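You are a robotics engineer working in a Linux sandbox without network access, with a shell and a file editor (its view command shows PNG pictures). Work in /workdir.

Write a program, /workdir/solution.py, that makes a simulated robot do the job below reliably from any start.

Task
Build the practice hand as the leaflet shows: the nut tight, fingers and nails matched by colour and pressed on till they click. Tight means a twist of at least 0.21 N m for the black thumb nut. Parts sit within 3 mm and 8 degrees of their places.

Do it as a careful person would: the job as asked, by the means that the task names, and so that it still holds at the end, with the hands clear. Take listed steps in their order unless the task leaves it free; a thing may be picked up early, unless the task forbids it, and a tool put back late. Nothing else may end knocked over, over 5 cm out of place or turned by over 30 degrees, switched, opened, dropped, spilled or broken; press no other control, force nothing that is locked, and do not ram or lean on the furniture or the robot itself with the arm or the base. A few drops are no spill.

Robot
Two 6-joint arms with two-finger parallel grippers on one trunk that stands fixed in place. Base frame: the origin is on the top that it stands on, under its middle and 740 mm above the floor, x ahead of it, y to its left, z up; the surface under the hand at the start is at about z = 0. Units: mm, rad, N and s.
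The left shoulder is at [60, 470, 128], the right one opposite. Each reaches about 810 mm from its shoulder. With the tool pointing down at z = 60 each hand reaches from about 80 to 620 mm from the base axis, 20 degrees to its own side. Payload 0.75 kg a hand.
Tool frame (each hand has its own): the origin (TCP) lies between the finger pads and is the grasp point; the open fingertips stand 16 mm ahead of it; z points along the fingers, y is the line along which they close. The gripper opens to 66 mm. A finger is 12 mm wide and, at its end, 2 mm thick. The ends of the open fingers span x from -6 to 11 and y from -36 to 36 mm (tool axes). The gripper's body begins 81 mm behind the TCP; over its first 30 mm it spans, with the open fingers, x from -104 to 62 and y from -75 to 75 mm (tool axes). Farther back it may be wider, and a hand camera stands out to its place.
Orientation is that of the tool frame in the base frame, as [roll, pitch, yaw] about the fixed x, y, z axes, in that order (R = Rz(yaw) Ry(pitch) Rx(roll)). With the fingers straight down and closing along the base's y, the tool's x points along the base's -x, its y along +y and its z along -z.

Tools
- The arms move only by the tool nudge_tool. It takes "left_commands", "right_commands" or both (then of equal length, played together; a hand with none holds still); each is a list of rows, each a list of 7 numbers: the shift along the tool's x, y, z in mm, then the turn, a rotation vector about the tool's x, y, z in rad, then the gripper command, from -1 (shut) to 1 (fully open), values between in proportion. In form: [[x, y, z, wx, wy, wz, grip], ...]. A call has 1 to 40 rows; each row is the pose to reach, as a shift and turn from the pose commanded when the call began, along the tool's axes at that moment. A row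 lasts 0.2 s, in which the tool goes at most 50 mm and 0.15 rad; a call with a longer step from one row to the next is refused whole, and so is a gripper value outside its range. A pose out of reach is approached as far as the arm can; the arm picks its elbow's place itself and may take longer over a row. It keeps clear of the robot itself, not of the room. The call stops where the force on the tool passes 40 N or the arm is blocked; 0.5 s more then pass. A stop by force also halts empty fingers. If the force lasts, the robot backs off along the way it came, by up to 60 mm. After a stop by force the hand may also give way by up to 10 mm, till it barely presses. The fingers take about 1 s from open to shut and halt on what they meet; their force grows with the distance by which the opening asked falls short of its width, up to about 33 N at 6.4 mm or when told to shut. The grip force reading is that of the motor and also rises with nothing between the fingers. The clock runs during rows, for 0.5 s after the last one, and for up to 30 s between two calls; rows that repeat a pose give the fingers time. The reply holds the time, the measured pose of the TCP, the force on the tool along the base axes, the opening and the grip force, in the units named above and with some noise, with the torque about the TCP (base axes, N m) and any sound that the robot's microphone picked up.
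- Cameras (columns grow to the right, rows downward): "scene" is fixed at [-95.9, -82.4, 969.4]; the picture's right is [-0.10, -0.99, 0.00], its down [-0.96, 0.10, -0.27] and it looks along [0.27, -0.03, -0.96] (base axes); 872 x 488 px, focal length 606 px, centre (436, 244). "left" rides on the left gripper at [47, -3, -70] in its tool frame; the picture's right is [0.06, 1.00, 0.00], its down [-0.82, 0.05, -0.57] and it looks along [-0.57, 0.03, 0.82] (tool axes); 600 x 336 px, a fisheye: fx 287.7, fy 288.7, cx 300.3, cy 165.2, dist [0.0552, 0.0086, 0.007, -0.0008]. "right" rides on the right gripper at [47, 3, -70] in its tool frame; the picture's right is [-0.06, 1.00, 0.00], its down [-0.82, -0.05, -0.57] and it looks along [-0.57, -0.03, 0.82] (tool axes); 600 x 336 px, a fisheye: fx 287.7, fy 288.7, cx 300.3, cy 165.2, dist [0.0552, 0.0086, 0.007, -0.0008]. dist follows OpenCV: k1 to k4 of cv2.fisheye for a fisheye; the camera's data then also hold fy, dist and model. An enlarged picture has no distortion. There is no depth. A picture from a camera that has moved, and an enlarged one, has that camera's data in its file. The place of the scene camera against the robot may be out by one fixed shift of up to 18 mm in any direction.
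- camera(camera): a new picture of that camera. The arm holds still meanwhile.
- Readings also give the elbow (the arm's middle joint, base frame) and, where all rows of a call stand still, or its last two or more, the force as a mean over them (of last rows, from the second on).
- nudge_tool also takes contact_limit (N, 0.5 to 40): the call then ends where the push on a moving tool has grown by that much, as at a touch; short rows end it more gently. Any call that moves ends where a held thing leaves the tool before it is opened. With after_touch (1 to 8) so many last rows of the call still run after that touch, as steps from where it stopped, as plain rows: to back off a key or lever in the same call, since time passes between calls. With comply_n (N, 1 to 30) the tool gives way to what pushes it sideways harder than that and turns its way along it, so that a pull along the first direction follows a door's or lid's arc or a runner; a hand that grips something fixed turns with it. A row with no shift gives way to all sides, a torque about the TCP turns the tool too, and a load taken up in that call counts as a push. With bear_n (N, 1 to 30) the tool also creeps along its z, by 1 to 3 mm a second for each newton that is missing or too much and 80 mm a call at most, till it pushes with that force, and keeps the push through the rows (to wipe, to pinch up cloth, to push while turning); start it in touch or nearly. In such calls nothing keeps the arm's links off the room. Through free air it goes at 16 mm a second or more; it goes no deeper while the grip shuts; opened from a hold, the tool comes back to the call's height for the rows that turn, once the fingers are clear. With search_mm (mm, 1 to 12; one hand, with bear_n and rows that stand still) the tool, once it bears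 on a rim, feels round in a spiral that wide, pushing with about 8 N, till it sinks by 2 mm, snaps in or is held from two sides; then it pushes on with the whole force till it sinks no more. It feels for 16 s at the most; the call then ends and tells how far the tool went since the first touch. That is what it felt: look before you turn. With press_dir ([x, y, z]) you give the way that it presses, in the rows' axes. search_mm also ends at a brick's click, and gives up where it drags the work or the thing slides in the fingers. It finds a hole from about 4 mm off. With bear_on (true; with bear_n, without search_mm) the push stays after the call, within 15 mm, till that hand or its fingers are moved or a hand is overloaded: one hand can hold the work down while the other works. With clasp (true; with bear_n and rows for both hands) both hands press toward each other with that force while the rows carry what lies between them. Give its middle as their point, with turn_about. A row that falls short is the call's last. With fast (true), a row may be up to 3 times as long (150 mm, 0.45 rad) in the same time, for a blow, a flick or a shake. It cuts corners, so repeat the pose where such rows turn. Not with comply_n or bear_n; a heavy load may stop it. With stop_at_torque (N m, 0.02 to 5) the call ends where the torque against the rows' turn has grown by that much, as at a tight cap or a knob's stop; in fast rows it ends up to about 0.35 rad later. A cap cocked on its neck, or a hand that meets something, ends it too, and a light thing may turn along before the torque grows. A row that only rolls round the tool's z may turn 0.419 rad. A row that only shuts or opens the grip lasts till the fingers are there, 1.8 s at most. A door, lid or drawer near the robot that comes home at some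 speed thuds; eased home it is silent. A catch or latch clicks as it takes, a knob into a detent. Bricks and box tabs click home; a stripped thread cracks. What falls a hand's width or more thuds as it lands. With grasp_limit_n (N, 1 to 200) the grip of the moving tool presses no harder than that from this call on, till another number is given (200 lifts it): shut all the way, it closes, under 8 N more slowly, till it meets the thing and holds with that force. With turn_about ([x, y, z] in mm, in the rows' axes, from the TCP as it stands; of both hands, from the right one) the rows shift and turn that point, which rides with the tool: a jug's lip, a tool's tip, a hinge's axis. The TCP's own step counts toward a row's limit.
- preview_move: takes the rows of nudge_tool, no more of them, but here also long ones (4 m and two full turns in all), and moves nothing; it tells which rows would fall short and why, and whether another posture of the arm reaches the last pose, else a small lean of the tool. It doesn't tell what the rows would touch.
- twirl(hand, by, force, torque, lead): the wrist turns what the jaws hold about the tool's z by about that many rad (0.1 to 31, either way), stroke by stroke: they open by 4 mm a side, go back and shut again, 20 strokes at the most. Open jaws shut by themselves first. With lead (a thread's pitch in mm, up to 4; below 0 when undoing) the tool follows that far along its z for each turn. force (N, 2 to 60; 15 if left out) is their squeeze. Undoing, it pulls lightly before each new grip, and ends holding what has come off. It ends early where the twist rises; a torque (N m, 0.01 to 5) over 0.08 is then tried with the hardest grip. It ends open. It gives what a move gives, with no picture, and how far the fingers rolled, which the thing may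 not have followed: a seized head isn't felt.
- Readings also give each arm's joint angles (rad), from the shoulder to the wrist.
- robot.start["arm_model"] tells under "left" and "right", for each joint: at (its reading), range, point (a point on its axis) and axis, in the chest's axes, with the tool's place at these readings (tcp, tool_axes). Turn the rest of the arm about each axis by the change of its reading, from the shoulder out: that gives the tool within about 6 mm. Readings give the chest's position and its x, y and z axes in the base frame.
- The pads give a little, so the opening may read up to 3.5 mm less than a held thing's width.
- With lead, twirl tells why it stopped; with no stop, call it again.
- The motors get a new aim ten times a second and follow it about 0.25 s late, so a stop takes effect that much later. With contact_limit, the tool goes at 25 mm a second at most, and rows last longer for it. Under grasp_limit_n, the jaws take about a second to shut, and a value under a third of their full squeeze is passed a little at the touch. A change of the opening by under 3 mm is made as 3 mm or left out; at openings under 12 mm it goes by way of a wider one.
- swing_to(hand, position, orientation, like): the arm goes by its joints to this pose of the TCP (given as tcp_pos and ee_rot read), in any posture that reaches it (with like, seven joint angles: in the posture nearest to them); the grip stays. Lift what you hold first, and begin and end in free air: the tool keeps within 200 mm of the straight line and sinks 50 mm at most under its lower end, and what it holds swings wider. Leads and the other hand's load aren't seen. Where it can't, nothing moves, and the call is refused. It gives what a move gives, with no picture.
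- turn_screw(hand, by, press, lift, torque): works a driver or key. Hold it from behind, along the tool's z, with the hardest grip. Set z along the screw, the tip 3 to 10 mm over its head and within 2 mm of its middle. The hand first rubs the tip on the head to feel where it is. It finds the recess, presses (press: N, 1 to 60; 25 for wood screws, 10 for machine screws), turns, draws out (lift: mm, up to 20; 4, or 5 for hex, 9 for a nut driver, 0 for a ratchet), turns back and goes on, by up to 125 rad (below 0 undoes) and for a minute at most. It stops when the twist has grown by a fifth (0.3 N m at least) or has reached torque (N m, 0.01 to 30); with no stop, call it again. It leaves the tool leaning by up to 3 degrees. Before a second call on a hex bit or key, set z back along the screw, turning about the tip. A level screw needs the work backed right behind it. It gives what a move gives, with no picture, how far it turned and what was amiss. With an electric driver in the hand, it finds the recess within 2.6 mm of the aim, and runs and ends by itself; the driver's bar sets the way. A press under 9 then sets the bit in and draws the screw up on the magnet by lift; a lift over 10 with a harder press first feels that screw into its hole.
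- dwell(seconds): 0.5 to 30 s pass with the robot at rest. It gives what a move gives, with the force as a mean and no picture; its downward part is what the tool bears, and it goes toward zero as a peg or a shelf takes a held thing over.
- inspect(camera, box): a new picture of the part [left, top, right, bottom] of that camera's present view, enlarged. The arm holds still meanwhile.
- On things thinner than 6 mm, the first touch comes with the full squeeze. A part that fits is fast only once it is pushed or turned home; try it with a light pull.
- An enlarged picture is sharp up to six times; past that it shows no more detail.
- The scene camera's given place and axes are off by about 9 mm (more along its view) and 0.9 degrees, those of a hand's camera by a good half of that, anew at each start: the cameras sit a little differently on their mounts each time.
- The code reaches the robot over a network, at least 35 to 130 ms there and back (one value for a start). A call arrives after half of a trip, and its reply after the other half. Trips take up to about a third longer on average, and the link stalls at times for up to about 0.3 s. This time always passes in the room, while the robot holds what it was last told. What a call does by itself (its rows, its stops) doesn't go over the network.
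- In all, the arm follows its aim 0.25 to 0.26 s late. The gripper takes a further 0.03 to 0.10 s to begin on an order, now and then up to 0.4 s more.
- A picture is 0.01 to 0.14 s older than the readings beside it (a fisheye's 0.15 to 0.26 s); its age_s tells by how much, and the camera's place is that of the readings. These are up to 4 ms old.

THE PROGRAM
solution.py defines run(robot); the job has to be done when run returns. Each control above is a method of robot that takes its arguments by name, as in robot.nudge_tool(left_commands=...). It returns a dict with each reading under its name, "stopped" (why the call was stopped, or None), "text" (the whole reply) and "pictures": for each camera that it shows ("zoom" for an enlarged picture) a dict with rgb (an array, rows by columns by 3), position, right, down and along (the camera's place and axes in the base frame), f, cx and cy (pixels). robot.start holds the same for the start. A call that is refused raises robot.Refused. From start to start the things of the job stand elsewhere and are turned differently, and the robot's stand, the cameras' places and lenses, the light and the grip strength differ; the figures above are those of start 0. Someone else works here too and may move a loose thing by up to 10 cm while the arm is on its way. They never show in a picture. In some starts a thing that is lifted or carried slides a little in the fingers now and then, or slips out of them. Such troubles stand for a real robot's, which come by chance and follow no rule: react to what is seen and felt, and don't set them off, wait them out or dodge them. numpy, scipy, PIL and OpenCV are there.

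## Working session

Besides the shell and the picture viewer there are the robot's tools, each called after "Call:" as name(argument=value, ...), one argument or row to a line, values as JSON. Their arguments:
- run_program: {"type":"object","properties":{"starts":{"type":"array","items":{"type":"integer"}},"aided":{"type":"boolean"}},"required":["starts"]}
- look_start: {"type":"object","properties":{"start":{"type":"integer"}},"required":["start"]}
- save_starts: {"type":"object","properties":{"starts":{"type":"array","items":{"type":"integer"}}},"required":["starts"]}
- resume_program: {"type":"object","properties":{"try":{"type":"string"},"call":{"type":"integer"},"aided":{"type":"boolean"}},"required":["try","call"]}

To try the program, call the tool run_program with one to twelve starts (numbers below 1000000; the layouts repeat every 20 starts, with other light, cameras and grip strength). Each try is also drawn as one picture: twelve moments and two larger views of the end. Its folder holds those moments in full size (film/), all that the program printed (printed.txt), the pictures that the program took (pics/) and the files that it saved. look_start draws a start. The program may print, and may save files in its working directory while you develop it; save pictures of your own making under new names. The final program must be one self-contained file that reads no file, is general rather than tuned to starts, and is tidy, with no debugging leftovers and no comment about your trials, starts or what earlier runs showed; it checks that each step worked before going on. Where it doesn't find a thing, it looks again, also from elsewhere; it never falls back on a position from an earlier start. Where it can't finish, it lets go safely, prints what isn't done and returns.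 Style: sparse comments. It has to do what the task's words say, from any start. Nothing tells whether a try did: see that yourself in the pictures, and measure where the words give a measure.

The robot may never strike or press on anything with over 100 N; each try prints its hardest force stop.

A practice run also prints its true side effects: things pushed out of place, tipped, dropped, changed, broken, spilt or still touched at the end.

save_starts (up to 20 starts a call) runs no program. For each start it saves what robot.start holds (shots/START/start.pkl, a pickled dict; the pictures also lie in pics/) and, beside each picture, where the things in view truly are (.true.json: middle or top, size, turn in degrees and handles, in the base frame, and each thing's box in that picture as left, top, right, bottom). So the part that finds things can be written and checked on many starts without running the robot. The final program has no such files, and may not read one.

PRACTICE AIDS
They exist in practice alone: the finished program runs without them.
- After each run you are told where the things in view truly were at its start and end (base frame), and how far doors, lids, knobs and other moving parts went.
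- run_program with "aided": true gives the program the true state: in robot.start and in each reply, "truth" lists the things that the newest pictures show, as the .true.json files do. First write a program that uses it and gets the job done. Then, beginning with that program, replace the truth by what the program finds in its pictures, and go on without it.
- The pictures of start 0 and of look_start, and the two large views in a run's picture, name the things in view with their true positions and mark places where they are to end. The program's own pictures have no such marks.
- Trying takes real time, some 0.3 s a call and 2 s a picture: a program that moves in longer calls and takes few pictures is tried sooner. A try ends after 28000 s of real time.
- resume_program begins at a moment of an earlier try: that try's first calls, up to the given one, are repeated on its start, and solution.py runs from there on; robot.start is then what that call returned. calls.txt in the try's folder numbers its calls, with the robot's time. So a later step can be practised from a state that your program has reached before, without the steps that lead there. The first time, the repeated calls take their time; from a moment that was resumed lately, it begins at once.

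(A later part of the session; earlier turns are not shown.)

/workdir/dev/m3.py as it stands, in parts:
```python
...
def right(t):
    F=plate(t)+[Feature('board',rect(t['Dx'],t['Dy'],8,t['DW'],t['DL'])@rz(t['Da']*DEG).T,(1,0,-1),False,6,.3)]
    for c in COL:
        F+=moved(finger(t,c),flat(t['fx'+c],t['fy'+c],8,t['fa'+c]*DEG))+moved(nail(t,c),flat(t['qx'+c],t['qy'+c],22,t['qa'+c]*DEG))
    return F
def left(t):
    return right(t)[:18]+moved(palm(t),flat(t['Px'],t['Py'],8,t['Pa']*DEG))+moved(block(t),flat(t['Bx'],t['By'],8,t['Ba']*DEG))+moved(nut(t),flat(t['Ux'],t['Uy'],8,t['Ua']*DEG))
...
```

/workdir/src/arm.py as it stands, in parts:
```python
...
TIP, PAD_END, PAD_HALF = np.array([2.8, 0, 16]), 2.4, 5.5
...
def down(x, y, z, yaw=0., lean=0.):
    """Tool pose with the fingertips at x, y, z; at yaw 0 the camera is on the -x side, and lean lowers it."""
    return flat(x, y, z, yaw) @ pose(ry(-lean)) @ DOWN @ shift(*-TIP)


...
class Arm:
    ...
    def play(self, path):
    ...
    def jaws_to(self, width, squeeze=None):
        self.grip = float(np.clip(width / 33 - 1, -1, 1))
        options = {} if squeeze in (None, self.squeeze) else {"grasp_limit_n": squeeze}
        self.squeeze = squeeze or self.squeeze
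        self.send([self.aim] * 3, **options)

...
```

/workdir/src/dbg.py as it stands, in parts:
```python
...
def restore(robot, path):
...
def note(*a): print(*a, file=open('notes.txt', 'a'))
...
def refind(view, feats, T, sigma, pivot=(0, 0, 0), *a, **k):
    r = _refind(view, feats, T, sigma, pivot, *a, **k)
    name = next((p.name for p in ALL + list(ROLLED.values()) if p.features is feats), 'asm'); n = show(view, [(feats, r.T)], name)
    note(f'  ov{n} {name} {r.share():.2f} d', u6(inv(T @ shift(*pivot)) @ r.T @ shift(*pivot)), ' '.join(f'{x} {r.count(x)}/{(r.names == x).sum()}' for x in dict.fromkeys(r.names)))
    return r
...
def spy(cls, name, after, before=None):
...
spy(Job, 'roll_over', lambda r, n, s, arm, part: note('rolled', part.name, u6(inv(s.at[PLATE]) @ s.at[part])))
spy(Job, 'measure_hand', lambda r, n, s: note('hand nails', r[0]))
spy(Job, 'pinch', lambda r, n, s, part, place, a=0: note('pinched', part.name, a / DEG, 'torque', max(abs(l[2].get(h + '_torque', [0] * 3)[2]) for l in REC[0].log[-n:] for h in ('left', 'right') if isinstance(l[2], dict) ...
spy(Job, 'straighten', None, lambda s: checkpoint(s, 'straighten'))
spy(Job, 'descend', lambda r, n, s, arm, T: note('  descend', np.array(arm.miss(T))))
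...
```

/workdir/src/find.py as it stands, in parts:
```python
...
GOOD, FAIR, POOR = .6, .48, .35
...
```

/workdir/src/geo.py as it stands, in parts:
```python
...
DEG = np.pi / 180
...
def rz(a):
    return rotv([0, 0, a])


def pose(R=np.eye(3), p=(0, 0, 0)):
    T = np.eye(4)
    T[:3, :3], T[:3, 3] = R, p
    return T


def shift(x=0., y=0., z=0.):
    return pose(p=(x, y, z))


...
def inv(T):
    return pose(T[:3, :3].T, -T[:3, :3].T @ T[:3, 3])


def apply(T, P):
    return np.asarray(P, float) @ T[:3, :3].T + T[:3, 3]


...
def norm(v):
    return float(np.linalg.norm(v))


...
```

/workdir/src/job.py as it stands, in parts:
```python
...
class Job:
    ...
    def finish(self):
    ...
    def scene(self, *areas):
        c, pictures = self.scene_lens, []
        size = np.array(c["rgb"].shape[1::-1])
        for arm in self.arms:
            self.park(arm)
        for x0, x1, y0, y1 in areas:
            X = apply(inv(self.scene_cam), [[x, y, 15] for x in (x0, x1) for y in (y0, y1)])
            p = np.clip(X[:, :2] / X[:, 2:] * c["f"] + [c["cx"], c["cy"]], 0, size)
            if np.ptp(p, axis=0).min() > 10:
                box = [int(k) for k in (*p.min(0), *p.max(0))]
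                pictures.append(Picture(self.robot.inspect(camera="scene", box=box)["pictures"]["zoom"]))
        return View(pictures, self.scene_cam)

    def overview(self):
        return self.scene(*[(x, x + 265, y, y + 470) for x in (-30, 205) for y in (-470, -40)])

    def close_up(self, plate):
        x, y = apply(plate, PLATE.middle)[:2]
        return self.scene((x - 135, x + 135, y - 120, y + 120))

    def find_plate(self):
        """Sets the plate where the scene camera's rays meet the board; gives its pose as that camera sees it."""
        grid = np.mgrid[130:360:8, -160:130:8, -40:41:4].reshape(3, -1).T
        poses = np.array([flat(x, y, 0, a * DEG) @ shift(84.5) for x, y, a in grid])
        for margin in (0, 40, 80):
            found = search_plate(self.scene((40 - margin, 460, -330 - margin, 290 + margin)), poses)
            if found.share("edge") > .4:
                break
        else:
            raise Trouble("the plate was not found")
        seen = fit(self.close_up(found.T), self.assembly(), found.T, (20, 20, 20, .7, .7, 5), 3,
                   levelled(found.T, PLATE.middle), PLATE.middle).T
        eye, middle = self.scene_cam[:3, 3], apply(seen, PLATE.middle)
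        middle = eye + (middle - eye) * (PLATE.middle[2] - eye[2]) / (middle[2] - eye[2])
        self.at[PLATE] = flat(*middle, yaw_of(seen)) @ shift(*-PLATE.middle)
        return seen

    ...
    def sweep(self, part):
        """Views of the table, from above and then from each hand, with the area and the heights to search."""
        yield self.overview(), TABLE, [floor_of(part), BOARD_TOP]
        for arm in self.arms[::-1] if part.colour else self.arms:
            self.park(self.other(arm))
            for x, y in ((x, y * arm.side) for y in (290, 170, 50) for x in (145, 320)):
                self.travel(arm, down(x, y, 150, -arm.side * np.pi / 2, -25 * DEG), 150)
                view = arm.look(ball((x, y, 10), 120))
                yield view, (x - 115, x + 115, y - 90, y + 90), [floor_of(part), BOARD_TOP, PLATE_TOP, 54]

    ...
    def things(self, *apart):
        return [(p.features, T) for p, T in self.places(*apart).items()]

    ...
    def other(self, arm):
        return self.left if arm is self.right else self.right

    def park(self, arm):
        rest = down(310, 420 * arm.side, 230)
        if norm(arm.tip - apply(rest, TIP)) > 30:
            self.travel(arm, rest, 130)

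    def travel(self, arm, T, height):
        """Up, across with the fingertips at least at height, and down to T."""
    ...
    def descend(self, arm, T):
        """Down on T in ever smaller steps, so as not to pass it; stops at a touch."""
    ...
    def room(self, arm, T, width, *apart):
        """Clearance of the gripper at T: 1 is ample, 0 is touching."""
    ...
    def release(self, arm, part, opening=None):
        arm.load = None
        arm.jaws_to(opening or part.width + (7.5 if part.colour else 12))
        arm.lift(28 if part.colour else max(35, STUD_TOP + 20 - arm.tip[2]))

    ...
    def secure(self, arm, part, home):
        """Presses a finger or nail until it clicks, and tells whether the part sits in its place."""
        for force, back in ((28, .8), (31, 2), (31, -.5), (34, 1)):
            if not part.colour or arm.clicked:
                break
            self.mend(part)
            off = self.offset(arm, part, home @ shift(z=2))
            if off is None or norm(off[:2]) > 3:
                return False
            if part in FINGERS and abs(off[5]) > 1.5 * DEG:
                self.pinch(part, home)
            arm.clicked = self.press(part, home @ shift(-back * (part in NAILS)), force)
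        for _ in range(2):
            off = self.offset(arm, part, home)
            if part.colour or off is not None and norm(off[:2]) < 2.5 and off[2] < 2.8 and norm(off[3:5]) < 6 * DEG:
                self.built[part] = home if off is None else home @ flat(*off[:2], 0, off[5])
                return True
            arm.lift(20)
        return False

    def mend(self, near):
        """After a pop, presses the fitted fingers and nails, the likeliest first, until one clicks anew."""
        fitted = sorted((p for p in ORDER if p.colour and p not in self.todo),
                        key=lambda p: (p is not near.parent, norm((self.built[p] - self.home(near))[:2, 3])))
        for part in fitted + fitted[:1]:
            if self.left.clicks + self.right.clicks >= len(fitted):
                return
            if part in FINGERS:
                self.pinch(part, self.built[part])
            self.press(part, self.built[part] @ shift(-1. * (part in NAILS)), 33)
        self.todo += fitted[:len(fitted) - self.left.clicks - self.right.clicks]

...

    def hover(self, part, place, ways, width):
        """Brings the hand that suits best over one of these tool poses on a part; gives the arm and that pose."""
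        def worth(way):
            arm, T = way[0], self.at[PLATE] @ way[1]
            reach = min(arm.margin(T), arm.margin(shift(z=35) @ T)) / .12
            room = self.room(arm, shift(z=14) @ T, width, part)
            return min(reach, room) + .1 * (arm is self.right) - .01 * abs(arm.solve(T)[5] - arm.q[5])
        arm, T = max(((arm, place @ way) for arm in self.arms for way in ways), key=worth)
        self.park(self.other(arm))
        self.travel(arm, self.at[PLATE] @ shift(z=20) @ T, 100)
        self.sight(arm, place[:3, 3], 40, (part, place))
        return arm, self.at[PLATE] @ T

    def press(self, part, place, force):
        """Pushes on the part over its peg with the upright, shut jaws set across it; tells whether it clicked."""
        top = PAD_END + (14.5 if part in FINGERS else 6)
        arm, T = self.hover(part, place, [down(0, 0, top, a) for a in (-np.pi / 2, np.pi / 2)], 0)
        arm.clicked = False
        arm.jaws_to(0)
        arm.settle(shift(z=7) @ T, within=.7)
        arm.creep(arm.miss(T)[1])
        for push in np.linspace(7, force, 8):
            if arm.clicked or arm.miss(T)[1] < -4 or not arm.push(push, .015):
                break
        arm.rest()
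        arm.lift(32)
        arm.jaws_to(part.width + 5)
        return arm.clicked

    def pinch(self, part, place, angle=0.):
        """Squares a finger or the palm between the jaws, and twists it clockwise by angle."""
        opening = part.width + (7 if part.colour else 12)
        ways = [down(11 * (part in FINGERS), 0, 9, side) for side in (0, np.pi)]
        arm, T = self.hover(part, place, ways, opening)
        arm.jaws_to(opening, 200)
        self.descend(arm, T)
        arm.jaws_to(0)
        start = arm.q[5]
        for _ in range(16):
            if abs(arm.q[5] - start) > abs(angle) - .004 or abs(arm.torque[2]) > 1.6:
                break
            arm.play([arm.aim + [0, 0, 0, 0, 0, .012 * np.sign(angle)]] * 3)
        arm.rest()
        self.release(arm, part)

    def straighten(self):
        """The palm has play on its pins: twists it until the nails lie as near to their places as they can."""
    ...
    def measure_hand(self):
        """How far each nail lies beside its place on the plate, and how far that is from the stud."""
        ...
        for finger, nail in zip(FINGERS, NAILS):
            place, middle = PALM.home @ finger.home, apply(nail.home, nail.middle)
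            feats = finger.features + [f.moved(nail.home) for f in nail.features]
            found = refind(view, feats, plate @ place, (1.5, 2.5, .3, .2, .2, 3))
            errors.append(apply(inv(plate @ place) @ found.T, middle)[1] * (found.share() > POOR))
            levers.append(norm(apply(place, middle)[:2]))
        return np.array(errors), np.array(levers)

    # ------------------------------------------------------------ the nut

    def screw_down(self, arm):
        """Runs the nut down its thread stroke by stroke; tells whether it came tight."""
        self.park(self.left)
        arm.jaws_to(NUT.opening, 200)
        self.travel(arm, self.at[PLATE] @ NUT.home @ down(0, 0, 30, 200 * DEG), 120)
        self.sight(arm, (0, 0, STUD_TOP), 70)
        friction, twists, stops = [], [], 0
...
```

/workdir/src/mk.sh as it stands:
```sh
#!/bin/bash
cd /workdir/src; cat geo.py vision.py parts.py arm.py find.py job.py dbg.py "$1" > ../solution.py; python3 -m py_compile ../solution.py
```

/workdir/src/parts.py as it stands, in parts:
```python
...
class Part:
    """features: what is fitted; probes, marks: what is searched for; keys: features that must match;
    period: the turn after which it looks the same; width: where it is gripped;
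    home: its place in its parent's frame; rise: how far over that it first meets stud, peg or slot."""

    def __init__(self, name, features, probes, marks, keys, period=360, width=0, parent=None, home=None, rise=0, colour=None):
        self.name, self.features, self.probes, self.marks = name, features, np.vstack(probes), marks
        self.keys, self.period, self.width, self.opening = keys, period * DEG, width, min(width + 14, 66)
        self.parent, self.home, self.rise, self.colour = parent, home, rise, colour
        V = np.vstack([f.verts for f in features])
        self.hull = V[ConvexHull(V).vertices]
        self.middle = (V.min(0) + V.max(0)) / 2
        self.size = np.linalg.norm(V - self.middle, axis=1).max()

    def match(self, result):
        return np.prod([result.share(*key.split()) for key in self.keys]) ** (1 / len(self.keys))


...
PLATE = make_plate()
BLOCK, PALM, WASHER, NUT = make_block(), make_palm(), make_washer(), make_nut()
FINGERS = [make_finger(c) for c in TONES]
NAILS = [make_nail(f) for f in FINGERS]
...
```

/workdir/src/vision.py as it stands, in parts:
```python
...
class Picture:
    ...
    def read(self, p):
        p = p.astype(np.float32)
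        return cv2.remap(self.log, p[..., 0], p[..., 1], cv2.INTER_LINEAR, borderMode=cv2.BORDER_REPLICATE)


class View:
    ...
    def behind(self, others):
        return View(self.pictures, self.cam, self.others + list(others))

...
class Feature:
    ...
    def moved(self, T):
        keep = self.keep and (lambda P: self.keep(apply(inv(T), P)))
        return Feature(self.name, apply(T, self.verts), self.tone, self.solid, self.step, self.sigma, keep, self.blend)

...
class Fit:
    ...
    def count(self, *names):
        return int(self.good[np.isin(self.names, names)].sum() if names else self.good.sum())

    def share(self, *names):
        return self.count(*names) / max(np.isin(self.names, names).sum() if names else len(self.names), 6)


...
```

```bash
cd /workdir/src; python3 - <<'EOF'
def sub(f,a,b):
    s=open(f).read(); assert s.count(a)==1,(f,a,s.count(a)); open(f,'w').write(s.replace(a,b))
sub('job.py','''    def hover(self, part, place, ways, width):
        """Brings the hand that suits best over one of these tool poses on a part; gives the arm and that pose."""''',
'''    def hover(self, part, place, ways):
        """Brings the open hand that suits best over one of these tool poses on a part; gives the arm and that pose."""''')
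sub('job.py','''            room = self.room(arm, shift(z=14) @ T, width, part)
''','''            room = self.room(arm, shift(z=14) @ T, part.leeway, part)
''')
sub('job.py','''        self.park(self.other(arm))
        self.travel(arm, self.at[PLATE] @ shift(z=20) @ T, 100)
''','''        self.park(self.other(arm))
        arm.jaws_to(part.leeway, 200)
        self.travel(arm, self.at[PLATE] @ shift(z=20) @ T, 100)
''')
sub('job.py','''for a in (-np.pi / 2, np.pi / 2)], 0)''','''for a in (-np.pi / 2, np.pi / 2)])''')
sub('job.py','''        arm.jaws_to(part.width + 5)
''','''        arm.jaws_to(part.leeway)
''')
sub('job.py','''        opening = part.width + (7 if part.colour else 12)
        ways = [down(11 * (part in FINGERS), 0, 9, side) for side in (0, np.pi)]
        arm, T = self.hover(part, place, ways, opening)
        arm.jaws_to(opening, 200)
''','''        arm, T = self.hover(part, place, [down(11 * (part in FINGERS), 0, 9, side) for side in (0, np.pi)])
''')
sub('job.py','''opening or part.width + (7.5 if part.colour else 12))''','''opening or part.leeway)''')
sub('parts.py','''        self.keys, self.period, self.width, self.opening = keys, period * DEG, width, min(width + 14, 66)
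''','''        self.keys, self.period, self.width = keys, period * DEG, width
        self.opening, self.leeway = min(width + 14, 66), width + (7.5 if colour else 12)
''')
sub('parts.py','''    period: the turn after which it looks the same; width: where it is gripped;
''','''    period: the turn after which it looks the same; width, opening, leeway: of the jaws, to hold, take and let go of it;
''')
EOF
cat > t_str.py <<'EOF'
def test(robot):
    job = restore(robot, '/workdir/runs/051_start5/st_end.pkl')
    job.right.clicks = 9
    try:
        job.mend(NAILS[0]); note('clicks', job.right.clicks, job.left.clicks, [p.name for p in job.todo])
        job.pinch(PALM, job.built[PALM], -3.5 * DEG)
        job.straighten()
    except Trouble as t: print(t)
    job.finish()
    job.measure_hand()
EOF
./mk.sh t_str.py
```

```text
(no output)
```

Call:
resume_program(
  try="051_start5",
  call=1102,
)

```text
start 5: the program ran to its end; ended at 2285 s after 142 calls; force stops 0; side effects: none; picture: runs/055_start5/film.png
truly, at the start (base frame, mm): black trainer plate middle [232.0, -40.0, 44.0], turned -90.0 degrees; pink wrist block middle [99.0, 229.0, 18.0], turned 35.0 degrees; practice palm middle [278.0, 180.0, 19.0], turned -90.0 degrees; wrist washer middle [235.0, 95.0, 17.0], turned -90.0 degrees; black thumb nut middle [85.0, 91.0, 10.0], turned 29.0 degrees; practice thumb middle [287.0, -197.0, 16.0], turned 58.0 degrees; index finger middle [88.0, -199.0, 14.0], turned -171.0 degrees; middle finger middle [340.0, -210.0, 16.0], turned 8.0 degrees; ring finger middle [183.0, -207.0, 16.0], turned -8.0 degrees; little finger middle [235.0, -198.0, 16.0], turned -24.0 degrees; blue false nail middle [184.0, -302.0, 22.0], turned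 58.0 degrees; green false nail middle [338.0, -302.0, 22.0], turned 24.0 degrees; yellow false nail middle [235.0, -301.0, 22.0], turned 8.0 degrees; orange false nail middle [287.0, -301.0, 22.0], turned -8.0 degrees; pink false nail middle [132.0, -302.0, 22.0], turned -24.0 degrees; teal face towel middle [375.0, 419.0, 22.0], its own corners [[468.0, 491.0, 5.0], [379.0, 390.0, 3.0], [439.0, 387.0, 14.0], [277.0, 532.0, 3.0]], 24% lying open
truly, at the end (base frame, mm): black trainer plate middle [232.0, -42.0, 44.0], turned -90.0 degrees; pink wrist block middle [299.0, -42.0, 28.0], turned -90.0 degrees; practice palm middle [265.0, -34.0, 49.0], turned -91.0 degrees; wrist washer middle [317.0, -43.0, 61.0], turned -103.0 degrees; black thumb nut middle [317.0, -42.0, 69.0], turned 153.0 degrees; practice thumb middle [260.0, 23.0, 50.0], turned -90.0 degrees; index finger middle [185.0, 6.0, 50.0], turned -91.0 degrees; middle finger middle [172.0, -24.0, 50.0], turned -91.0 degrees; ring finger middle [174.0, -56.0, 50.0], turned -91.0 degrees; little finger middle [191.0, -85.0, 50.0], turned -87.0 degrees; blue false nail middle [245.0, 46.0, 56.0], turned -92.0 degrees; green false nail middle [155.0, 21.0, 55.0], turned -91.0 degrees; yellow false nail middle [134.0, -18.0, 54.0], turned -91.0 degrees; orange false nail middle [140.0, -61.0, 54.0], turned -91.0 degrees; pink false nail middle [167.0, -99.0, 54.0], turned -87.0 degrees; teal face towel middle [375.0, 419.0, 22.0], its own corners [[468.0, 491.0, 5.0], [379.0, 390.0, 3.0], [439.0, 387.0, 14.0], [277.0, 532.0, 3.0]], 24% lying open
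```

```bash
cd /workdir/runs/055_start5; cut -c1-200 notes.txt | grep -vE "sink|dot ../24 edge"; cat printed.txt; ls film
```

```text
  ov1 asm 0.64 d [-0.92 -0.06  0.3   0.43 -0.35  0.29] edge 474/766 post 32/41 stud 6/31 pin 12/25 hole 42/42 tab 13/13 face 35/37 dot 41/72
  settle True 3 [ 0.74 -0.6 ] [-0.28 -0.01 -0.21] [[-2, -28, -16, -2, 2, -2], [2, -6, -1, 3, 11, 4]]
  descend [0.81 0.87]
pinched blue finger 0.0 torque 0.07
  ov2 asm 0.63 d [ 0.7   0.7   0.34 -1.04 -0.27 -0.32] edge 379/577 post 2/2 pin 7/25 hole 14/28 tab 4/8 face 1/10 dot 73/110
  settle True 1 [0.64 1.07] [ 0.1   0.04 -0.27] [[-1, -28, -16, -3, 3, -3], [3, -5, -2, 3, 12, 3]]
    push 7.0 [258.    12.74  62.37] [ 2.   4.2 13.4] 0.0
  # 27 nudge_tool heard: snap
    push 10.7 [257.69  11.99  61.27] [ 6.1 11.6 17.2] 0.0
pressed blue finger True place [257.15  12.98  44.3 ]
clicks 10 0 []
  ov3 asm 0.61 d [-0.18 -1.08 -1.75 -0.24  0.67 -0.52] edge 201/352 stud 7/31 pin 25/25 hole 38/43 face 25/46 dot 21/24
  settle True 1 [ 0.46 -0.72] [-0.14 -0.02  0.14] [[-2, -29, -13, -2, -2, -2], [2, -6, 3, 3, 9, 3]]
  descend [ 1.13 -0.62]
pinched palm -3.5 torque 1.27
== straighten call 1157 cpu 13 wall 165 [ 0.52  0.01  0.19  0.29 -0.16 -0.22] [-0.01 -0.39 -0.46  0.27  0.09  0.04]
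  ov4 plate 0.87 d [ 0.27 -0.89 -1.56  0.06 -0.12 -0.04] edge 188/196 post 10/28 top 0/2 stud 31/31 pin 15/25
hand nails [2.99 4.85 5.18 4.37 7.61]
  ov10 asm 0.51 d [-0.27 -0.74 -0.    0.07 -0.29  0.35] edge 189/332 stud 5/31 pin 11/25 hole 19/43 face 28/46 dot 4/24
  settle True 1 [ 0.46 -1.42] [-0.21  0.11  0.08] [[-2, -24, -11, -2, -6, -1], [1, -6, 6, 4, 6, 4]]
  descend [0.43 0.38]
pinched palm 3.7499999999999822 torque 1.51
  ov11 plate 0.81 d [ 0.45  0.25 -1.31  0.02  0.1  -0.5 ] edge 186/196 post 16/43 top 1/4 stud 31/31 pin 8/25
hand nails [-1.34 -2.   -2.09 -2.65  1.33]
  ov17 asm 0.62 d [-0.11 -0.27  0.18 -0.2   0.76 -1.29] edge 201/333 stud 6/31 pin 8/25 hole 39/43 face 32/46 dot 24/24
  settle True 2 [ 0.7  -0.91] [-0.18  0.09  0.16] [[-4, -23, -15, -2, -2, -1], [1, -5, 1, 3, 8, 4]]
  descend [ 1.06 -0.12]
pinched palm -1.7750000000000028 torque 0.97
  ov18 plate 0.86 d [ 0.51 -1.66 -1.94  0.2  -0.41  0.59] edge 184/196 post 9/20 stud 31/31 pin 10/25
hand nails [2.25 3.28 3.41 2.56 5.87]
  ov24 asm 0.56 d [ 0.4  -0.48 -0.17  0.09 -0.59  0.63] edge 188/315 stud 6/31 pin 18/25 hole 20/43 face 33/46 dot 4/24
  settle True 2 [0.57 0.47] [ 0.26  0.1  -0.13] [[-3, -26, -14, -4, -4, -1], [2, -7, 2, 2, 6, 4]]
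  descend [1.26 0.36]
pinched palm 1.9599999999999886 torque 1.05
  ov25 plate 0.83 d [ 0.15 -0.39 -1.42  0.11 -0.05 -0.07] edge 187/196 post 8/31 top 2/3 stud 31/31 pin 9/25
hand nails [-0.97 -1.6  -1.66 -2.3   1.51]
== end call 1239 cpu 31 wall 429 [ 0.52  0.01  0.19  0.29 -0.16 -0.22] [-0.01 -0.4  -0.46  0.27  0.09  0.05]
  ov31 plate 0.83 d [ 0.16 -0.4  -1.46  0.1  -0.05 -0.08] edge 188/196 post 7/31 top 2/3 stud 31/31 pin 8/25
hand nails [-0.95 -1.57 -1.65 -2.28  1.54]
00_2045s.png
01_2045s.png
02_2154s.png
03_2154s.png
04_2154s.png
05_2154s.png
06_2267s.png
07_2267s.png
08_2267s.png
09_2267s.png
10_2285s.png
11_2285s.png
```

```bash
cd /workdir/src; python3 - <<'EOF'
def sub(f,a,b):
    s=open(f).read(); assert s.count(a)==1,(f,a,s.count(a)); open(f,'w').write(s.replace(a,b))
def between(f,a,b,new):
    s=open(f).read(); i=s.index(a); j=s.index(b,i); open(f,'w').write(s[:i]+new+s[j:])
sub('job.py','''        for arm in self.arms:
            self.park(arm)
        for x0, x1, y0, y1 in areas:''','''        for x0, x1, y0, y1 in areas:''')
sub('job.py','''    def overview(self):
''','''    def overview(self):
        self.park(*self.arms)
''')
sub('job.py','''        for margin in (0, 40, 80):
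''','''        self.park(*self.arms)
        for margin in (0, 40, 80):
''')
sub('job.py','''    def park(self, arm):
        rest = down(310, 420 * arm.side, 230)
        if norm(arm.tip - apply(rest, TIP)) > 30:
            self.travel(arm, rest, 130)
''','''    def park(self, *arms):
        for arm in arms:
            rest = down(310, 420 * arm.side, 230)
            if norm(arm.tip - apply(rest, TIP)) > 30:
                self.travel(arm, rest, 130)
''')
sub('job.py','''                self.pinch(part, home)
''','''                self.release(self.pinch(part, home), part)
''')
sub('job.py','''                self.pinch(part, self.built[part])
''','''                self.release(self.pinch(part, self.built[part]), part)
''')
between('job.py','''    def pinch(self''','''    # ------------------------------------------------------------ the nut''','''    def pinch(self, part, place):
        """Shuts the jaws on the palm or a finger, which squares one that has not clicked yet; gives the arm."""
        arm, T = self.hover(part, place, [down(11 * (part in FINGERS), 0, 9, side) for side in (0, np.pi)])
        self.descend(arm, T)
        arm.jaws_to(0)
        arm.rest()
        return arm

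    def straighten(self):
        """The palm has play on its pins: twists it until the nails lie as near to their places as they can."""
        for _ in range(4):
            self.park(*self.arms)
            skew, worst = self.measure_hand()
            if worst < 2 or abs(skew) < .3 * DEG:
                return
            arm, way = self.pinch(PALM, self.built[PALM]), np.sign(skew)
            for _ in range(24):
                arm.play([arm.aim + [0, 0, 0, 0, 0, .008 * way]] * 3)
                if abs(arm.torque[2]) > 1.7 or self.measure_hand()[0] * way < .25 * DEG:
                    break
            arm.rest()
            self.release(arm, PALM)

    def measure_hand(self):
        """The angle by which the nails as a whole are turned about the stud, and the most that one is off its place."""
        view, marks = self.close_up(self.at[PLATE]), []
        plate = refind(view.behind(self.things(PLATE)), PLATE.features, self.at[PLATE], (3, 3, 2, .2, .2, 2), PLATE.middle).T
        for finger, nail in zip(FINGERS, NAILS):
            place, middle = PALM.home @ finger.home, apply(nail.home, nail.middle)
            feats = finger.features + [f.moved(nail.home) for f in nail.features]
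            found = refind(view, feats, plate @ place, (1.5, 2.5, .3, .2, .2, 3))
            if found.share() > FAIR:
                self.built[finger] = inv(plate) @ found.T
                self.built[nail] = self.built[finger] @ nail.home
                marks.append((apply(inv(place) @ self.built[finger], middle)[1], norm(apply(place, middle)[:2])))
        aside, levers = np.transpose(marks or [(0, 1)])
        skew = min(np.linspace(-3, 3, 121) * DEG, key=lambda a: np.abs(aside - a * levers).max())
        self.built[PALM] = PALM.home @ pose(rz(skew))
        return skew, np.abs(aside).max()

''')
s=open('dbg.py').read()
i=s.index("spy(Job, 'measure_hand'"); j=s.index("spy(Job, 'straighten'")
s=s[:i]+"""spy(Job, 'measure_hand', lambda r, n, s: note('hand skew', round(r[0] / DEG, 2), 'worst', round(r[1], 1), np.array([apply(inv(PALM.home @ p.parent.home @ p.home) @ s.built[p], p.middle)[1] for p in NAILS]), 'torque', s.right.torque[2], s.left.torque[2]))
spy(Job, 'pinch', lambda r, n, s, part, place: note('pinched', part.name, r.name, r.width))
"""+s[j:]
open('dbg.py','w').write(s)
EOF
cat > t_str.py <<'EOF'
def test(robot):
    job = restore(robot, '/workdir/runs/051_start5/st_end.pkl')
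    job.right.clicks = 9
    try:
        job.mend(NAILS[0]); note('clicks', job.right.clicks, job.left.clicks, [p.name for p in job.todo])
        for way in (-1, 1):
            arm = job.pinch(PALM, job.built[PALM])
            for _ in range(10): arm.play([arm.aim + [0, 0, 0, 0, 0, .013 * way]] * 3)
            arm.rest(); job.release(arm, PALM)
            job.straighten()
    except Trouble as t: print(t)
    job.finish()
    job.measure_hand()
EOF
./mk.sh t_str.py
```

```text
(no output)
```

Call:
resume_program(
  try="051_start5",
  call=1102,
)

```text
start 5: the program ran to its end; ended at 2297 s after 148 calls; force stops 0; side effects: none; picture: runs/056_start5/film.png
truly, at the start (base frame, mm): black trainer plate middle [232.0, -40.0, 44.0], turned -90.0 degrees; pink wrist block middle [99.0, 229.0, 18.0], turned 35.0 degrees; practice palm middle [278.0, 180.0, 19.0], turned -90.0 degrees; wrist washer middle [235.0, 95.0, 17.0], turned -90.0 degrees; black thumb nut middle [85.0, 91.0, 10.0], turned 29.0 degrees; practice thumb middle [287.0, -197.0, 16.0], turned 58.0 degrees; index finger middle [88.0, -199.0, 14.0], turned -171.0 degrees; middle finger middle [340.0, -210.0, 16.0], turned 8.0 degrees; ring finger middle [183.0, -207.0, 16.0], turned -8.0 degrees; little finger middle [235.0, -198.0, 16.0], turned -24.0 degrees; blue false nail middle [184.0, -302.0, 22.0], turned 58.0 degrees; green false nail middle [338.0, -302.0, 22.0], turned 24.0 degrees; yellow false nail middle [235.0, -301.0, 22.0], turned 8.0 degrees; orange false nail middle [287.0, -301.0, 22.0], turned -8.0 degrees; pink false nail middle [132.0, -302.0, 22.0], turned -24.0 degrees; teal face towel middle [375.0, 419.0, 22.0], its own corners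 [[468.0, 491.0, 5.0], [379.0, 390.0, 3.0], [439.0, 387.0, 14.0], [277.0, 532.0, 3.0]], 24% lying open
truly, at the end (base frame, mm): black trainer plate middle [232.0, -41.0, 44.0], turned -90.0 degrees; pink wrist block middle [299.0, -41.0, 28.0], turned -90.0 degrees; practice palm middle [265.0, -33.0, 49.0], turned -90.0 degrees; wrist washer middle [317.0, -42.0, 61.0], turned -103.0 degrees; black thumb nut middle [317.0, -41.0, 69.0], turned 153.0 degrees; practice thumb middle [260.0, 24.0, 50.0], turned -90.0 degrees; index finger middle [185.0, 7.0, 50.0], turned -90.0 degrees; middle finger middle [172.0, -23.0, 50.0], turned -90.0 degrees; ring finger middle [174.0, -55.0, 50.0], turned -91.0 degrees; little finger middle [191.0, -84.0, 50.0], turned -87.0 degrees; blue false nail middle [245.0, 47.0, 56.0], turned -92.0 degrees; green false nail middle [155.0, 22.0, 55.0], turned -91.0 degrees; yellow false nail middle [135.0, -17.0, 54.0], turned -91.0 degrees; orange false nail middle [140.0, -60.0, 54.0], turned -91.0 degrees; pink false nail middle [168.0, -98.0, 54.0], turned -87.0 degrees; teal face towel middle [375.0, 419.0, 22.0], its own corners [[468.0, 491.0, 5.0], [379.0, 390.0, 3.0], [439.0, 387.0, 14.0], [277.0, 532.0, 3.0]], 24% lying open
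```

```bash
cd /workdir/runs/056_start5; cut -c1-200 notes.txt | grep -vE "sink|dot ../24 edge|plate 0.[789]"; cat printed.txt; ls film; grep -h tighten ../051_*/notes.txt | cut -c1-220
```

```text
  ov1 asm 0.64 d [-0.93 -0.06  0.3   0.44 -0.34  0.29] edge 472/766 post 32/41 stud 8/31 pin 14/25 hole 42/42 tab 13/13 face 36/37 dot 40/72
  settle True 7 [ 0.78 -0.3 ] [0.02 0.12 0.08] [[-1, -33, -13, -3, 0, 1], [3, -14, 3, 1, 10, 6]]
  descend [2.16 0.37]
pinched blue finger right 18.2
  ov2 asm 0.65 d [ 0.97  0.53 -0.39 -1.3   0.17 -0.38] edge 370/577 post 0/3 pin 17/25 hole 22/28 tab 9/9 face 2/10 dot 79/113
  settle True 3 [0.68 0.62] [-0.04 -0.24 -0.1 ] [[-1, -27, -19, -2, 5, -3], [3, -3, -7, 2, 13, 2]]
    push 7.0 [258.11  13.23  61.98] [ 1.2  0.4 12.8] 0.0
  # 33 nudge_tool heard: snap
    push 10.7 [258.26  12.82  61.27] [ 2.1  3.6 14.8] 0.0
pressed blue finger True place [257.41  12.83  43.56]
clicks 10 0 []
  ov3 asm 0.51 d [-0.77 -0.9  -1.09  0.19  1.26 -1.07] edge 178/356 stud 9/31 pin 25/25 hole 32/43 face 19/46 dot 5/24
  settle True 2 [ 0.37 -1.11] [-0.16  0.15  0.11] [[-4, -29, -14, -2, -1, -2], [1, -6, 2, 2, 9, 3]]
  descend [0.62 0.39]
pinched palm right 49.6
== straighten call 1163 cpu 12 wall 154 [ 0.52  0.01  0.19  0.29 -0.16 -0.22] [-0.01 -0.39 -0.47  0.26  0.09  0.03]
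hand skew 1.9 worst 7.2 [2.95 4.65 4.8  3.92 7.18] torque 0.02 -0.04
  ov10 asm 0.69 d [ 0.62  0.17 -0.04 -0.27 -0.85  0.48] edge 249/327 stud 6/31 pin 25/25 hole 20/43 face 29/46 dot 11/24
  settle True 2 [ 0.48 -0.94] [0.1  0.05 0.13] [[-1, -29, -14, -2, -2, 0], [3, -11, 2, 2, 8, 4]]
  descend [1.34 1.15]
pinched palm right 49.8
hand skew 2.05 worst 7.6 [2.55 4.64 5.12 4.29 7.63] torque 0.12 -0.04
hand skew 2.0 worst 7.6 [2.56 4.62 5.05 4.26 7.59] torque 0.22 -0.04
hand skew 2.0 worst 7.5 [2.49 4.5  4.94 4.14 7.49] torque 0.41 -0.04
hand skew 1.95 worst 7.4 [2.41 4.42 4.87 4.07 7.41] torque 0.43 -0.04
  ov38 asm 0.64 d [ 0.46  0.45  0.01 -0.03  0.02  3.52] dot 3/24 edge 138/196
hand skew 1.9 worst 7.3 [2.37 4.33 4.74 3.97 7.33] torque 0.51 -0.04
hand skew 1.85 worst 7.2 [2.25 4.14 4.64 3.82 7.15] torque 0.63 -0.04
hand skew 1.8 worst 6.9 [2.2  3.95 4.41 3.56 6.94] torque 0.75 -0.04
hand skew 1.7 worst 6.7 [2.04 3.7  4.13 3.26 6.67] torque 0.88 -0.04
  ov59 plate 0.69 d [ 0.21 -1.16 -2.09  0.2  -0.2   0.01] edge 166/196 post 16/54 top 2/5 stud 15/31 pin 15/25
hand skew 1.55 worst 6.3 [1.79 3.25 3.69 2.89 6.31] torque 0.84 -0.04
hand skew 1.4 worst 5.8 [1.5  2.81 3.19 2.37 5.84] torque 1.0 -0.04
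  ov71 plate 0.69 d [ 0.21 -1.04 -1.87  0.2  -0.17 -0.  ] edge 166/196 post 11/46 top 1/4 stud 18/31 pin 12/25
hand skew 1.25 worst 5.4 [1.2  2.33 2.65 1.88 5.39] torque 0.98 -0.04
  ov77 plate 0.68 d [ 0.23 -1.07 -1.93  0.24 -0.15 -0.05] edge 167/196 post 6/43 top 1/4 stud 20/31 pin 10/25
hand skew 0.85 worst 4.3 [0.51 1.21 1.38 0.65 4.32] torque 1.06 -0.04
hand skew 0.3 worst 2.7 [-0.61 -0.57 -0.49 -1.09  2.73] torque 0.99 -0.04
hand skew 0.1 worst 2.2 [-0.91 -1.18 -1.1  -1.73  2.19] torque 1.0 -0.04
hand skew 0.0 worst 1.9 [-0.84 -1.15 -1.26 -1.88  1.9 ] torque -0.01 -0.04
  ov101 asm 0.70 d [ 0.12 -0.39  0.02 -0.02 -0.2  -0.18] edge 256/347 stud 5/31 pin 19/25 hole 23/43 face 32/46 dot 24/24
  settle True 6 [ 0.62 -0.47] [0.07 0.18 0.21] [[-3, -27, -13, -4, -2, -2], [2, -9, 3, 0, 7, 3]]
  descend [ 0.48 -0.67]
pinched palm right 49.6
== straighten call 1242 cpu 41 wall 419 [ 0.52  0.01  0.19  0.29 -0.16 -0.22] [-0.01 -0.4  -0.48  0.26  0.09  0.02]
hand skew -0.15 worst 2.4 [-1.22 -1.64 -1.72 -2.36  1.47] torque -0.03 -0.04
== end call 1245 cpu 42 wall 424 [ 0.52  0.01  0.19  0.29 -0.16 -0.22] [-0.01 -0.4  -0.48  0.26  0.09  0.02]
hand skew -0.15 worst 2.4 [-1.23 -1.67 -1.72 -2.36  1.46] torque 0.01 0.01
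00_2045s.png
01_2045s.png
02_2154s.png
03_2154s.png
04_2154s.png
05_2154s.png
06_2269s.png
07_2269s.png
08_2269s.png
09_2269s.png
10_2297s.png
11_2297s.png
tighten 0.11 friction 0.07500000000000001 [ 0.15  0.15  0.13  0.12  0.16  0.2   0.16  0.19  0.17  0.12  0.23  0.14  0.15  0.13  0.15  0.13  0.18  0.16  0.17  0.17  0.15  0.18  0.12  0.03  0.03 -0.01]
tighten 0.355 friction 0.07500000000000001 [0.26 0.27 0.27 0.35 0.35 0.43 0.43 0.03]
tighten 0.35 friction 0.065 [0.22 0.25 0.26 0.25 0.29 0.29 0.33 0.34 0.35 0.34 0.35 0.25 0.22 0.23 0.23 0.17 0.14 0.14 0.01 0.16 0.23 0.32 0.39 0.38 0.45 0.1 ]
tighten 0.34 friction 0.06 [0.31 0.32 0.36 0.4  0.4  0.04]
tighten 0.33999999999999997 friction 0.07 [0.05 0.07 0.03 0.18 0.25 0.31 0.4  0.42 0.09]
tighten 0.22 friction 0.08 [ 0.18  0.19  0.19  0.21  0.23  0.26  0.25  0.29  0.28  0.27  0.33  0.2   0.24  0.21  0.16  0.17  0.16  0.07 -0.01  0.02 -0.13  0.01  0.17  0.24  0.36 -0.02]
tighten 0.32499999999999996 friction 0.08 [ 0.25  0.32  0.35  0.31  0.31  0.27  0.25  0.24  0.17  0.21  0.11  0.13  0.03  0.05 -0.06  0.06  0.1   0.2   0.35  0.35  0.37  0.38  0.34  0.39  0.42  0.03]
tighten 0.345 friction 0.045 [ 0.08  0.01 -0.04  0.11  0.23  0.37  0.41  0.01]
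tighten 0.345 friction 0.07 [-0.07 -0.03  0.14  0.13  0.27  0.27  0.31  0.31  0.29  0.36  0.41  0.4   0.43  0.03]
tighten 0.29 friction 0.065 [ 0.21  0.23  0.21  0.28  0.26  0.32  0.35  0.33  0.28  0.3   0.28  0.24  0.2   0.19  0.18  0.1   0.07  0.04  0.08  0.    0.1   0.17  0.29  0.35  0.36 -0.08]
tighten 0.125 friction 0.06 [ 0.2   0.08  0.15  0.16  0.14  0.15  0.13  0.1   0.12  0.12  0.12  0.1   0.13  0.16  0.14  0.17  0.08  0.05  0.03  0.04  0.11  0.17  0.17  0.2   0.17 -0.03]
tighten 0.245 friction 0.06 [0.21 0.19 0.17 0.2  0.17 0.2  0.2  0.19 0.15 0.16 0.14 0.08 0.05 0.06 0.11 0.2  0.15 0.24 0.23 0.24 0.22 0.24 0.27 0.26 0.35 0.05]
tighten 0.37 friction 0.06 [ 0.29  0.36  0.33  0.39  0.37  0.35  0.28  0.33  0.3   0.29  0.16  0.23  0.13  0.15  0.14 -0.03  0.03  0.11  0.25  0.29  0.4   0.39  0.47 -0.03]
tighten 0.35 friction 0.07 [ 0.08  0.03 -0.01  0.13  0.26  0.3   0.33  0.3   0.36  0.36  0.42  0.37  0.47 -0.02]
tighten 0.36 friction 0.03 [ 0.14  0.    0.    0.17  0.16  0.32  0.24  0.36  0.3   0.32  0.38  0.4  -0.03]
tighten 0.365 friction 0.06 [ 0.07  0.02  0.01  0.1   0.21  0.19  0.18  0.23  0.2   0.27  0.31  0.32  0.31  0.31  0.34  0.37  0.3   0.36  0.43  0.42 -0.05]
```

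```bash
cd /workdir/src; ls -la; cat mk.sh final.sh; wc -l *.py | tail -40
```

```text
total 524
drwxr-xr-x  2 agent agent  4096 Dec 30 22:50 .
drwxr-xr-x 10 agent agent  4096 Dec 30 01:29 ..
-rw-r--r--  1 agent agent 14093 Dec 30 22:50 arm.py
-rw-r--r--  1 agent agent 11591 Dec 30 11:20 arm_v2.py
-rw-r--r--  1 agent agent 12027 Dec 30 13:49 arm_v3.py
-rw-r--r--  1 agent agent 12737 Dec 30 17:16 arm_v4.py
-rw-r--r--  1 agent agent 13899 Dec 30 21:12 arm_v5.py
-rw-r--r--  1 agent agent 13899 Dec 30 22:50 arm_v6.py
-rw-r--r--  1 agent agent  9122 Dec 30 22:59 dbg.py
-rwxr-xr-x  1 agent agent   136 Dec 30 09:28 final.sh
-rw-r--r--  1 agent agent  6806 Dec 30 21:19 find.py
-rw-r--r--  1 agent agent  6262 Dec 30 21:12 find_v5.py
-rw-r--r--  1 agent agent  6806 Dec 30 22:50 find_v6.py
-rw-r--r--  1 agent agent  2363 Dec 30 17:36 geo.py
-rw-r--r--  1 agent agent  2363 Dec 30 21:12 geo_v5.py
-rw-r--r--  1 agent agent  2363 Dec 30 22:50 geo_v6.py
-rw-r--r--  1 agent agent 35588 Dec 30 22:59 job.py
-rw-r--r--  1 agent agent 17951 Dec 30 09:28 job_old.py
-rw-r--r--  1 agent agent 24111 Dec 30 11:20 job_v2.py
-rw-r--r--  1 agent agent 26153 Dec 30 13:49 job_v3.py
-rw-r--r--  1 agent agent 27785 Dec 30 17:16 job_v4.py
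-rw-r--r--  1 agent agent 29139 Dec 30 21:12 job_v5.py
-rw-r--r--  1 agent agent 34361 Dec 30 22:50 job_v6.py
-rw-r--r--  1 agent agent   129 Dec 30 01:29 lib.py
-rwxr-xr-x  1 agent agent   148 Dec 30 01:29 mk.sh
-rw-r--r--  1 agent agent  9668 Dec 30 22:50 parts.py
-rw-r--r--  1 agent agent  8739 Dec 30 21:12 parts_v5.py
-rw-r--r--  1 agent agent  9573 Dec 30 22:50 parts_v6.py
-rw-r--r--  1 agent agent  1797 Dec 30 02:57 t_all.py
-rw-r--r--  1 agent agent  1342 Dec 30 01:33 t_blk.py
-rw-r--r--  1 agent agent   597 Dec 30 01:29 t_cal.py
-rw-r--r--  1 agent agent   714 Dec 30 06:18 t_fin.py
-rw-r--r--  1 agent agent  1443 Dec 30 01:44 t_id.py
-rw-r--r--  1 agent agent  1091 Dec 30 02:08 t_id2.py
-rw-r--r--  1 agent agent  1608 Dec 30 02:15 t_id3.py
-rw-r--r--  1 agent agent  1358 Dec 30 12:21 t_ins.py
-rw-r--r--  1 agent agent   175 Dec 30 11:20 t_nail.py
-rw-r--r--  1 agent agent     1 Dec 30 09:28 t_none.py
-rw-r--r--  1 agent agent   459 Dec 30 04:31 t_nut.py
-rw-r--r--  1 agent agent   722 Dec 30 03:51 t_nut2.py
-rw-r--r--  1 agent agent  1315 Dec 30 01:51 t_palm.py
-rw-r--r--  1 agent agent   583 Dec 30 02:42 t_palm2.py
-rw-r--r--  1 agent agent   851 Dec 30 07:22 t_peg.py
-rw-r--r--  1 agent agent  1153 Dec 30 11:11 t_prs.py
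-rw-r--r--  1 agent agent   949 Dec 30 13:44 t_pv.py
-rw-r--r--  1 agent agent   210 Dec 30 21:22 t_roll.py
-rw-r--r--  1 agent agent   536 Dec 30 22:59 t_str.py
-rw-r--r--  1 agent agent   913 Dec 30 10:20 t_tip.py
-rw-r--r--  1 agent agent 14197 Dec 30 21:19 vision.py
-rw-r--r--  1 agent agent 14433 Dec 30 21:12 vision_v5.py
-rw-r--r--  1 agent agent 14197 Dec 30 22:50 vision_v6.py
#!/bin/bash
cd /workdir/src; cat geo.py vision.py parts.py arm.py find.py job.py dbg.py "$1" > ../solution.py; python3 -m py_compile ../solution.py
#!/bin/bash
cd /workdir/src; cat geo.py vision.py parts.py arm.py find.py job.py > ../solution.py; python3 -m py_compile ../solution.py
   136 find_v5.py
   147 find_v6.py
   116 geo.py
   116 geo_v5.py
   116 geo_v6.py
   680 job.py
   343 job_old.py
   474 job_v2.py
   508 job_v3.py
   540 job_v4.py
   562 job_v5.py
   650 job_v6.py
     2 lib.py
   163 parts.py
   149 parts_v5.py
   162 parts_v6.py
    30 t_all.py
    28 t_blk.py
    10 t_cal.py
    11 t_fin.py
    19 t_id.py
    17 t_id2.py
    26 t_id3.py
    19 t_ins.py
     4 t_nail.py
     1 t_none.py
    10 t_nut.py
    13 t_nut2.py
    28 t_palm.py
     9 t_palm2.py
    18 t_peg.py
    20 t_prs.py
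    20 t_pv.py
     8 t_roll.py
    13 t_str.py
    18 t_tip.py
   314 vision.py
   320 vision_v5.py
   314 vision_v6.py
  7944 total
```

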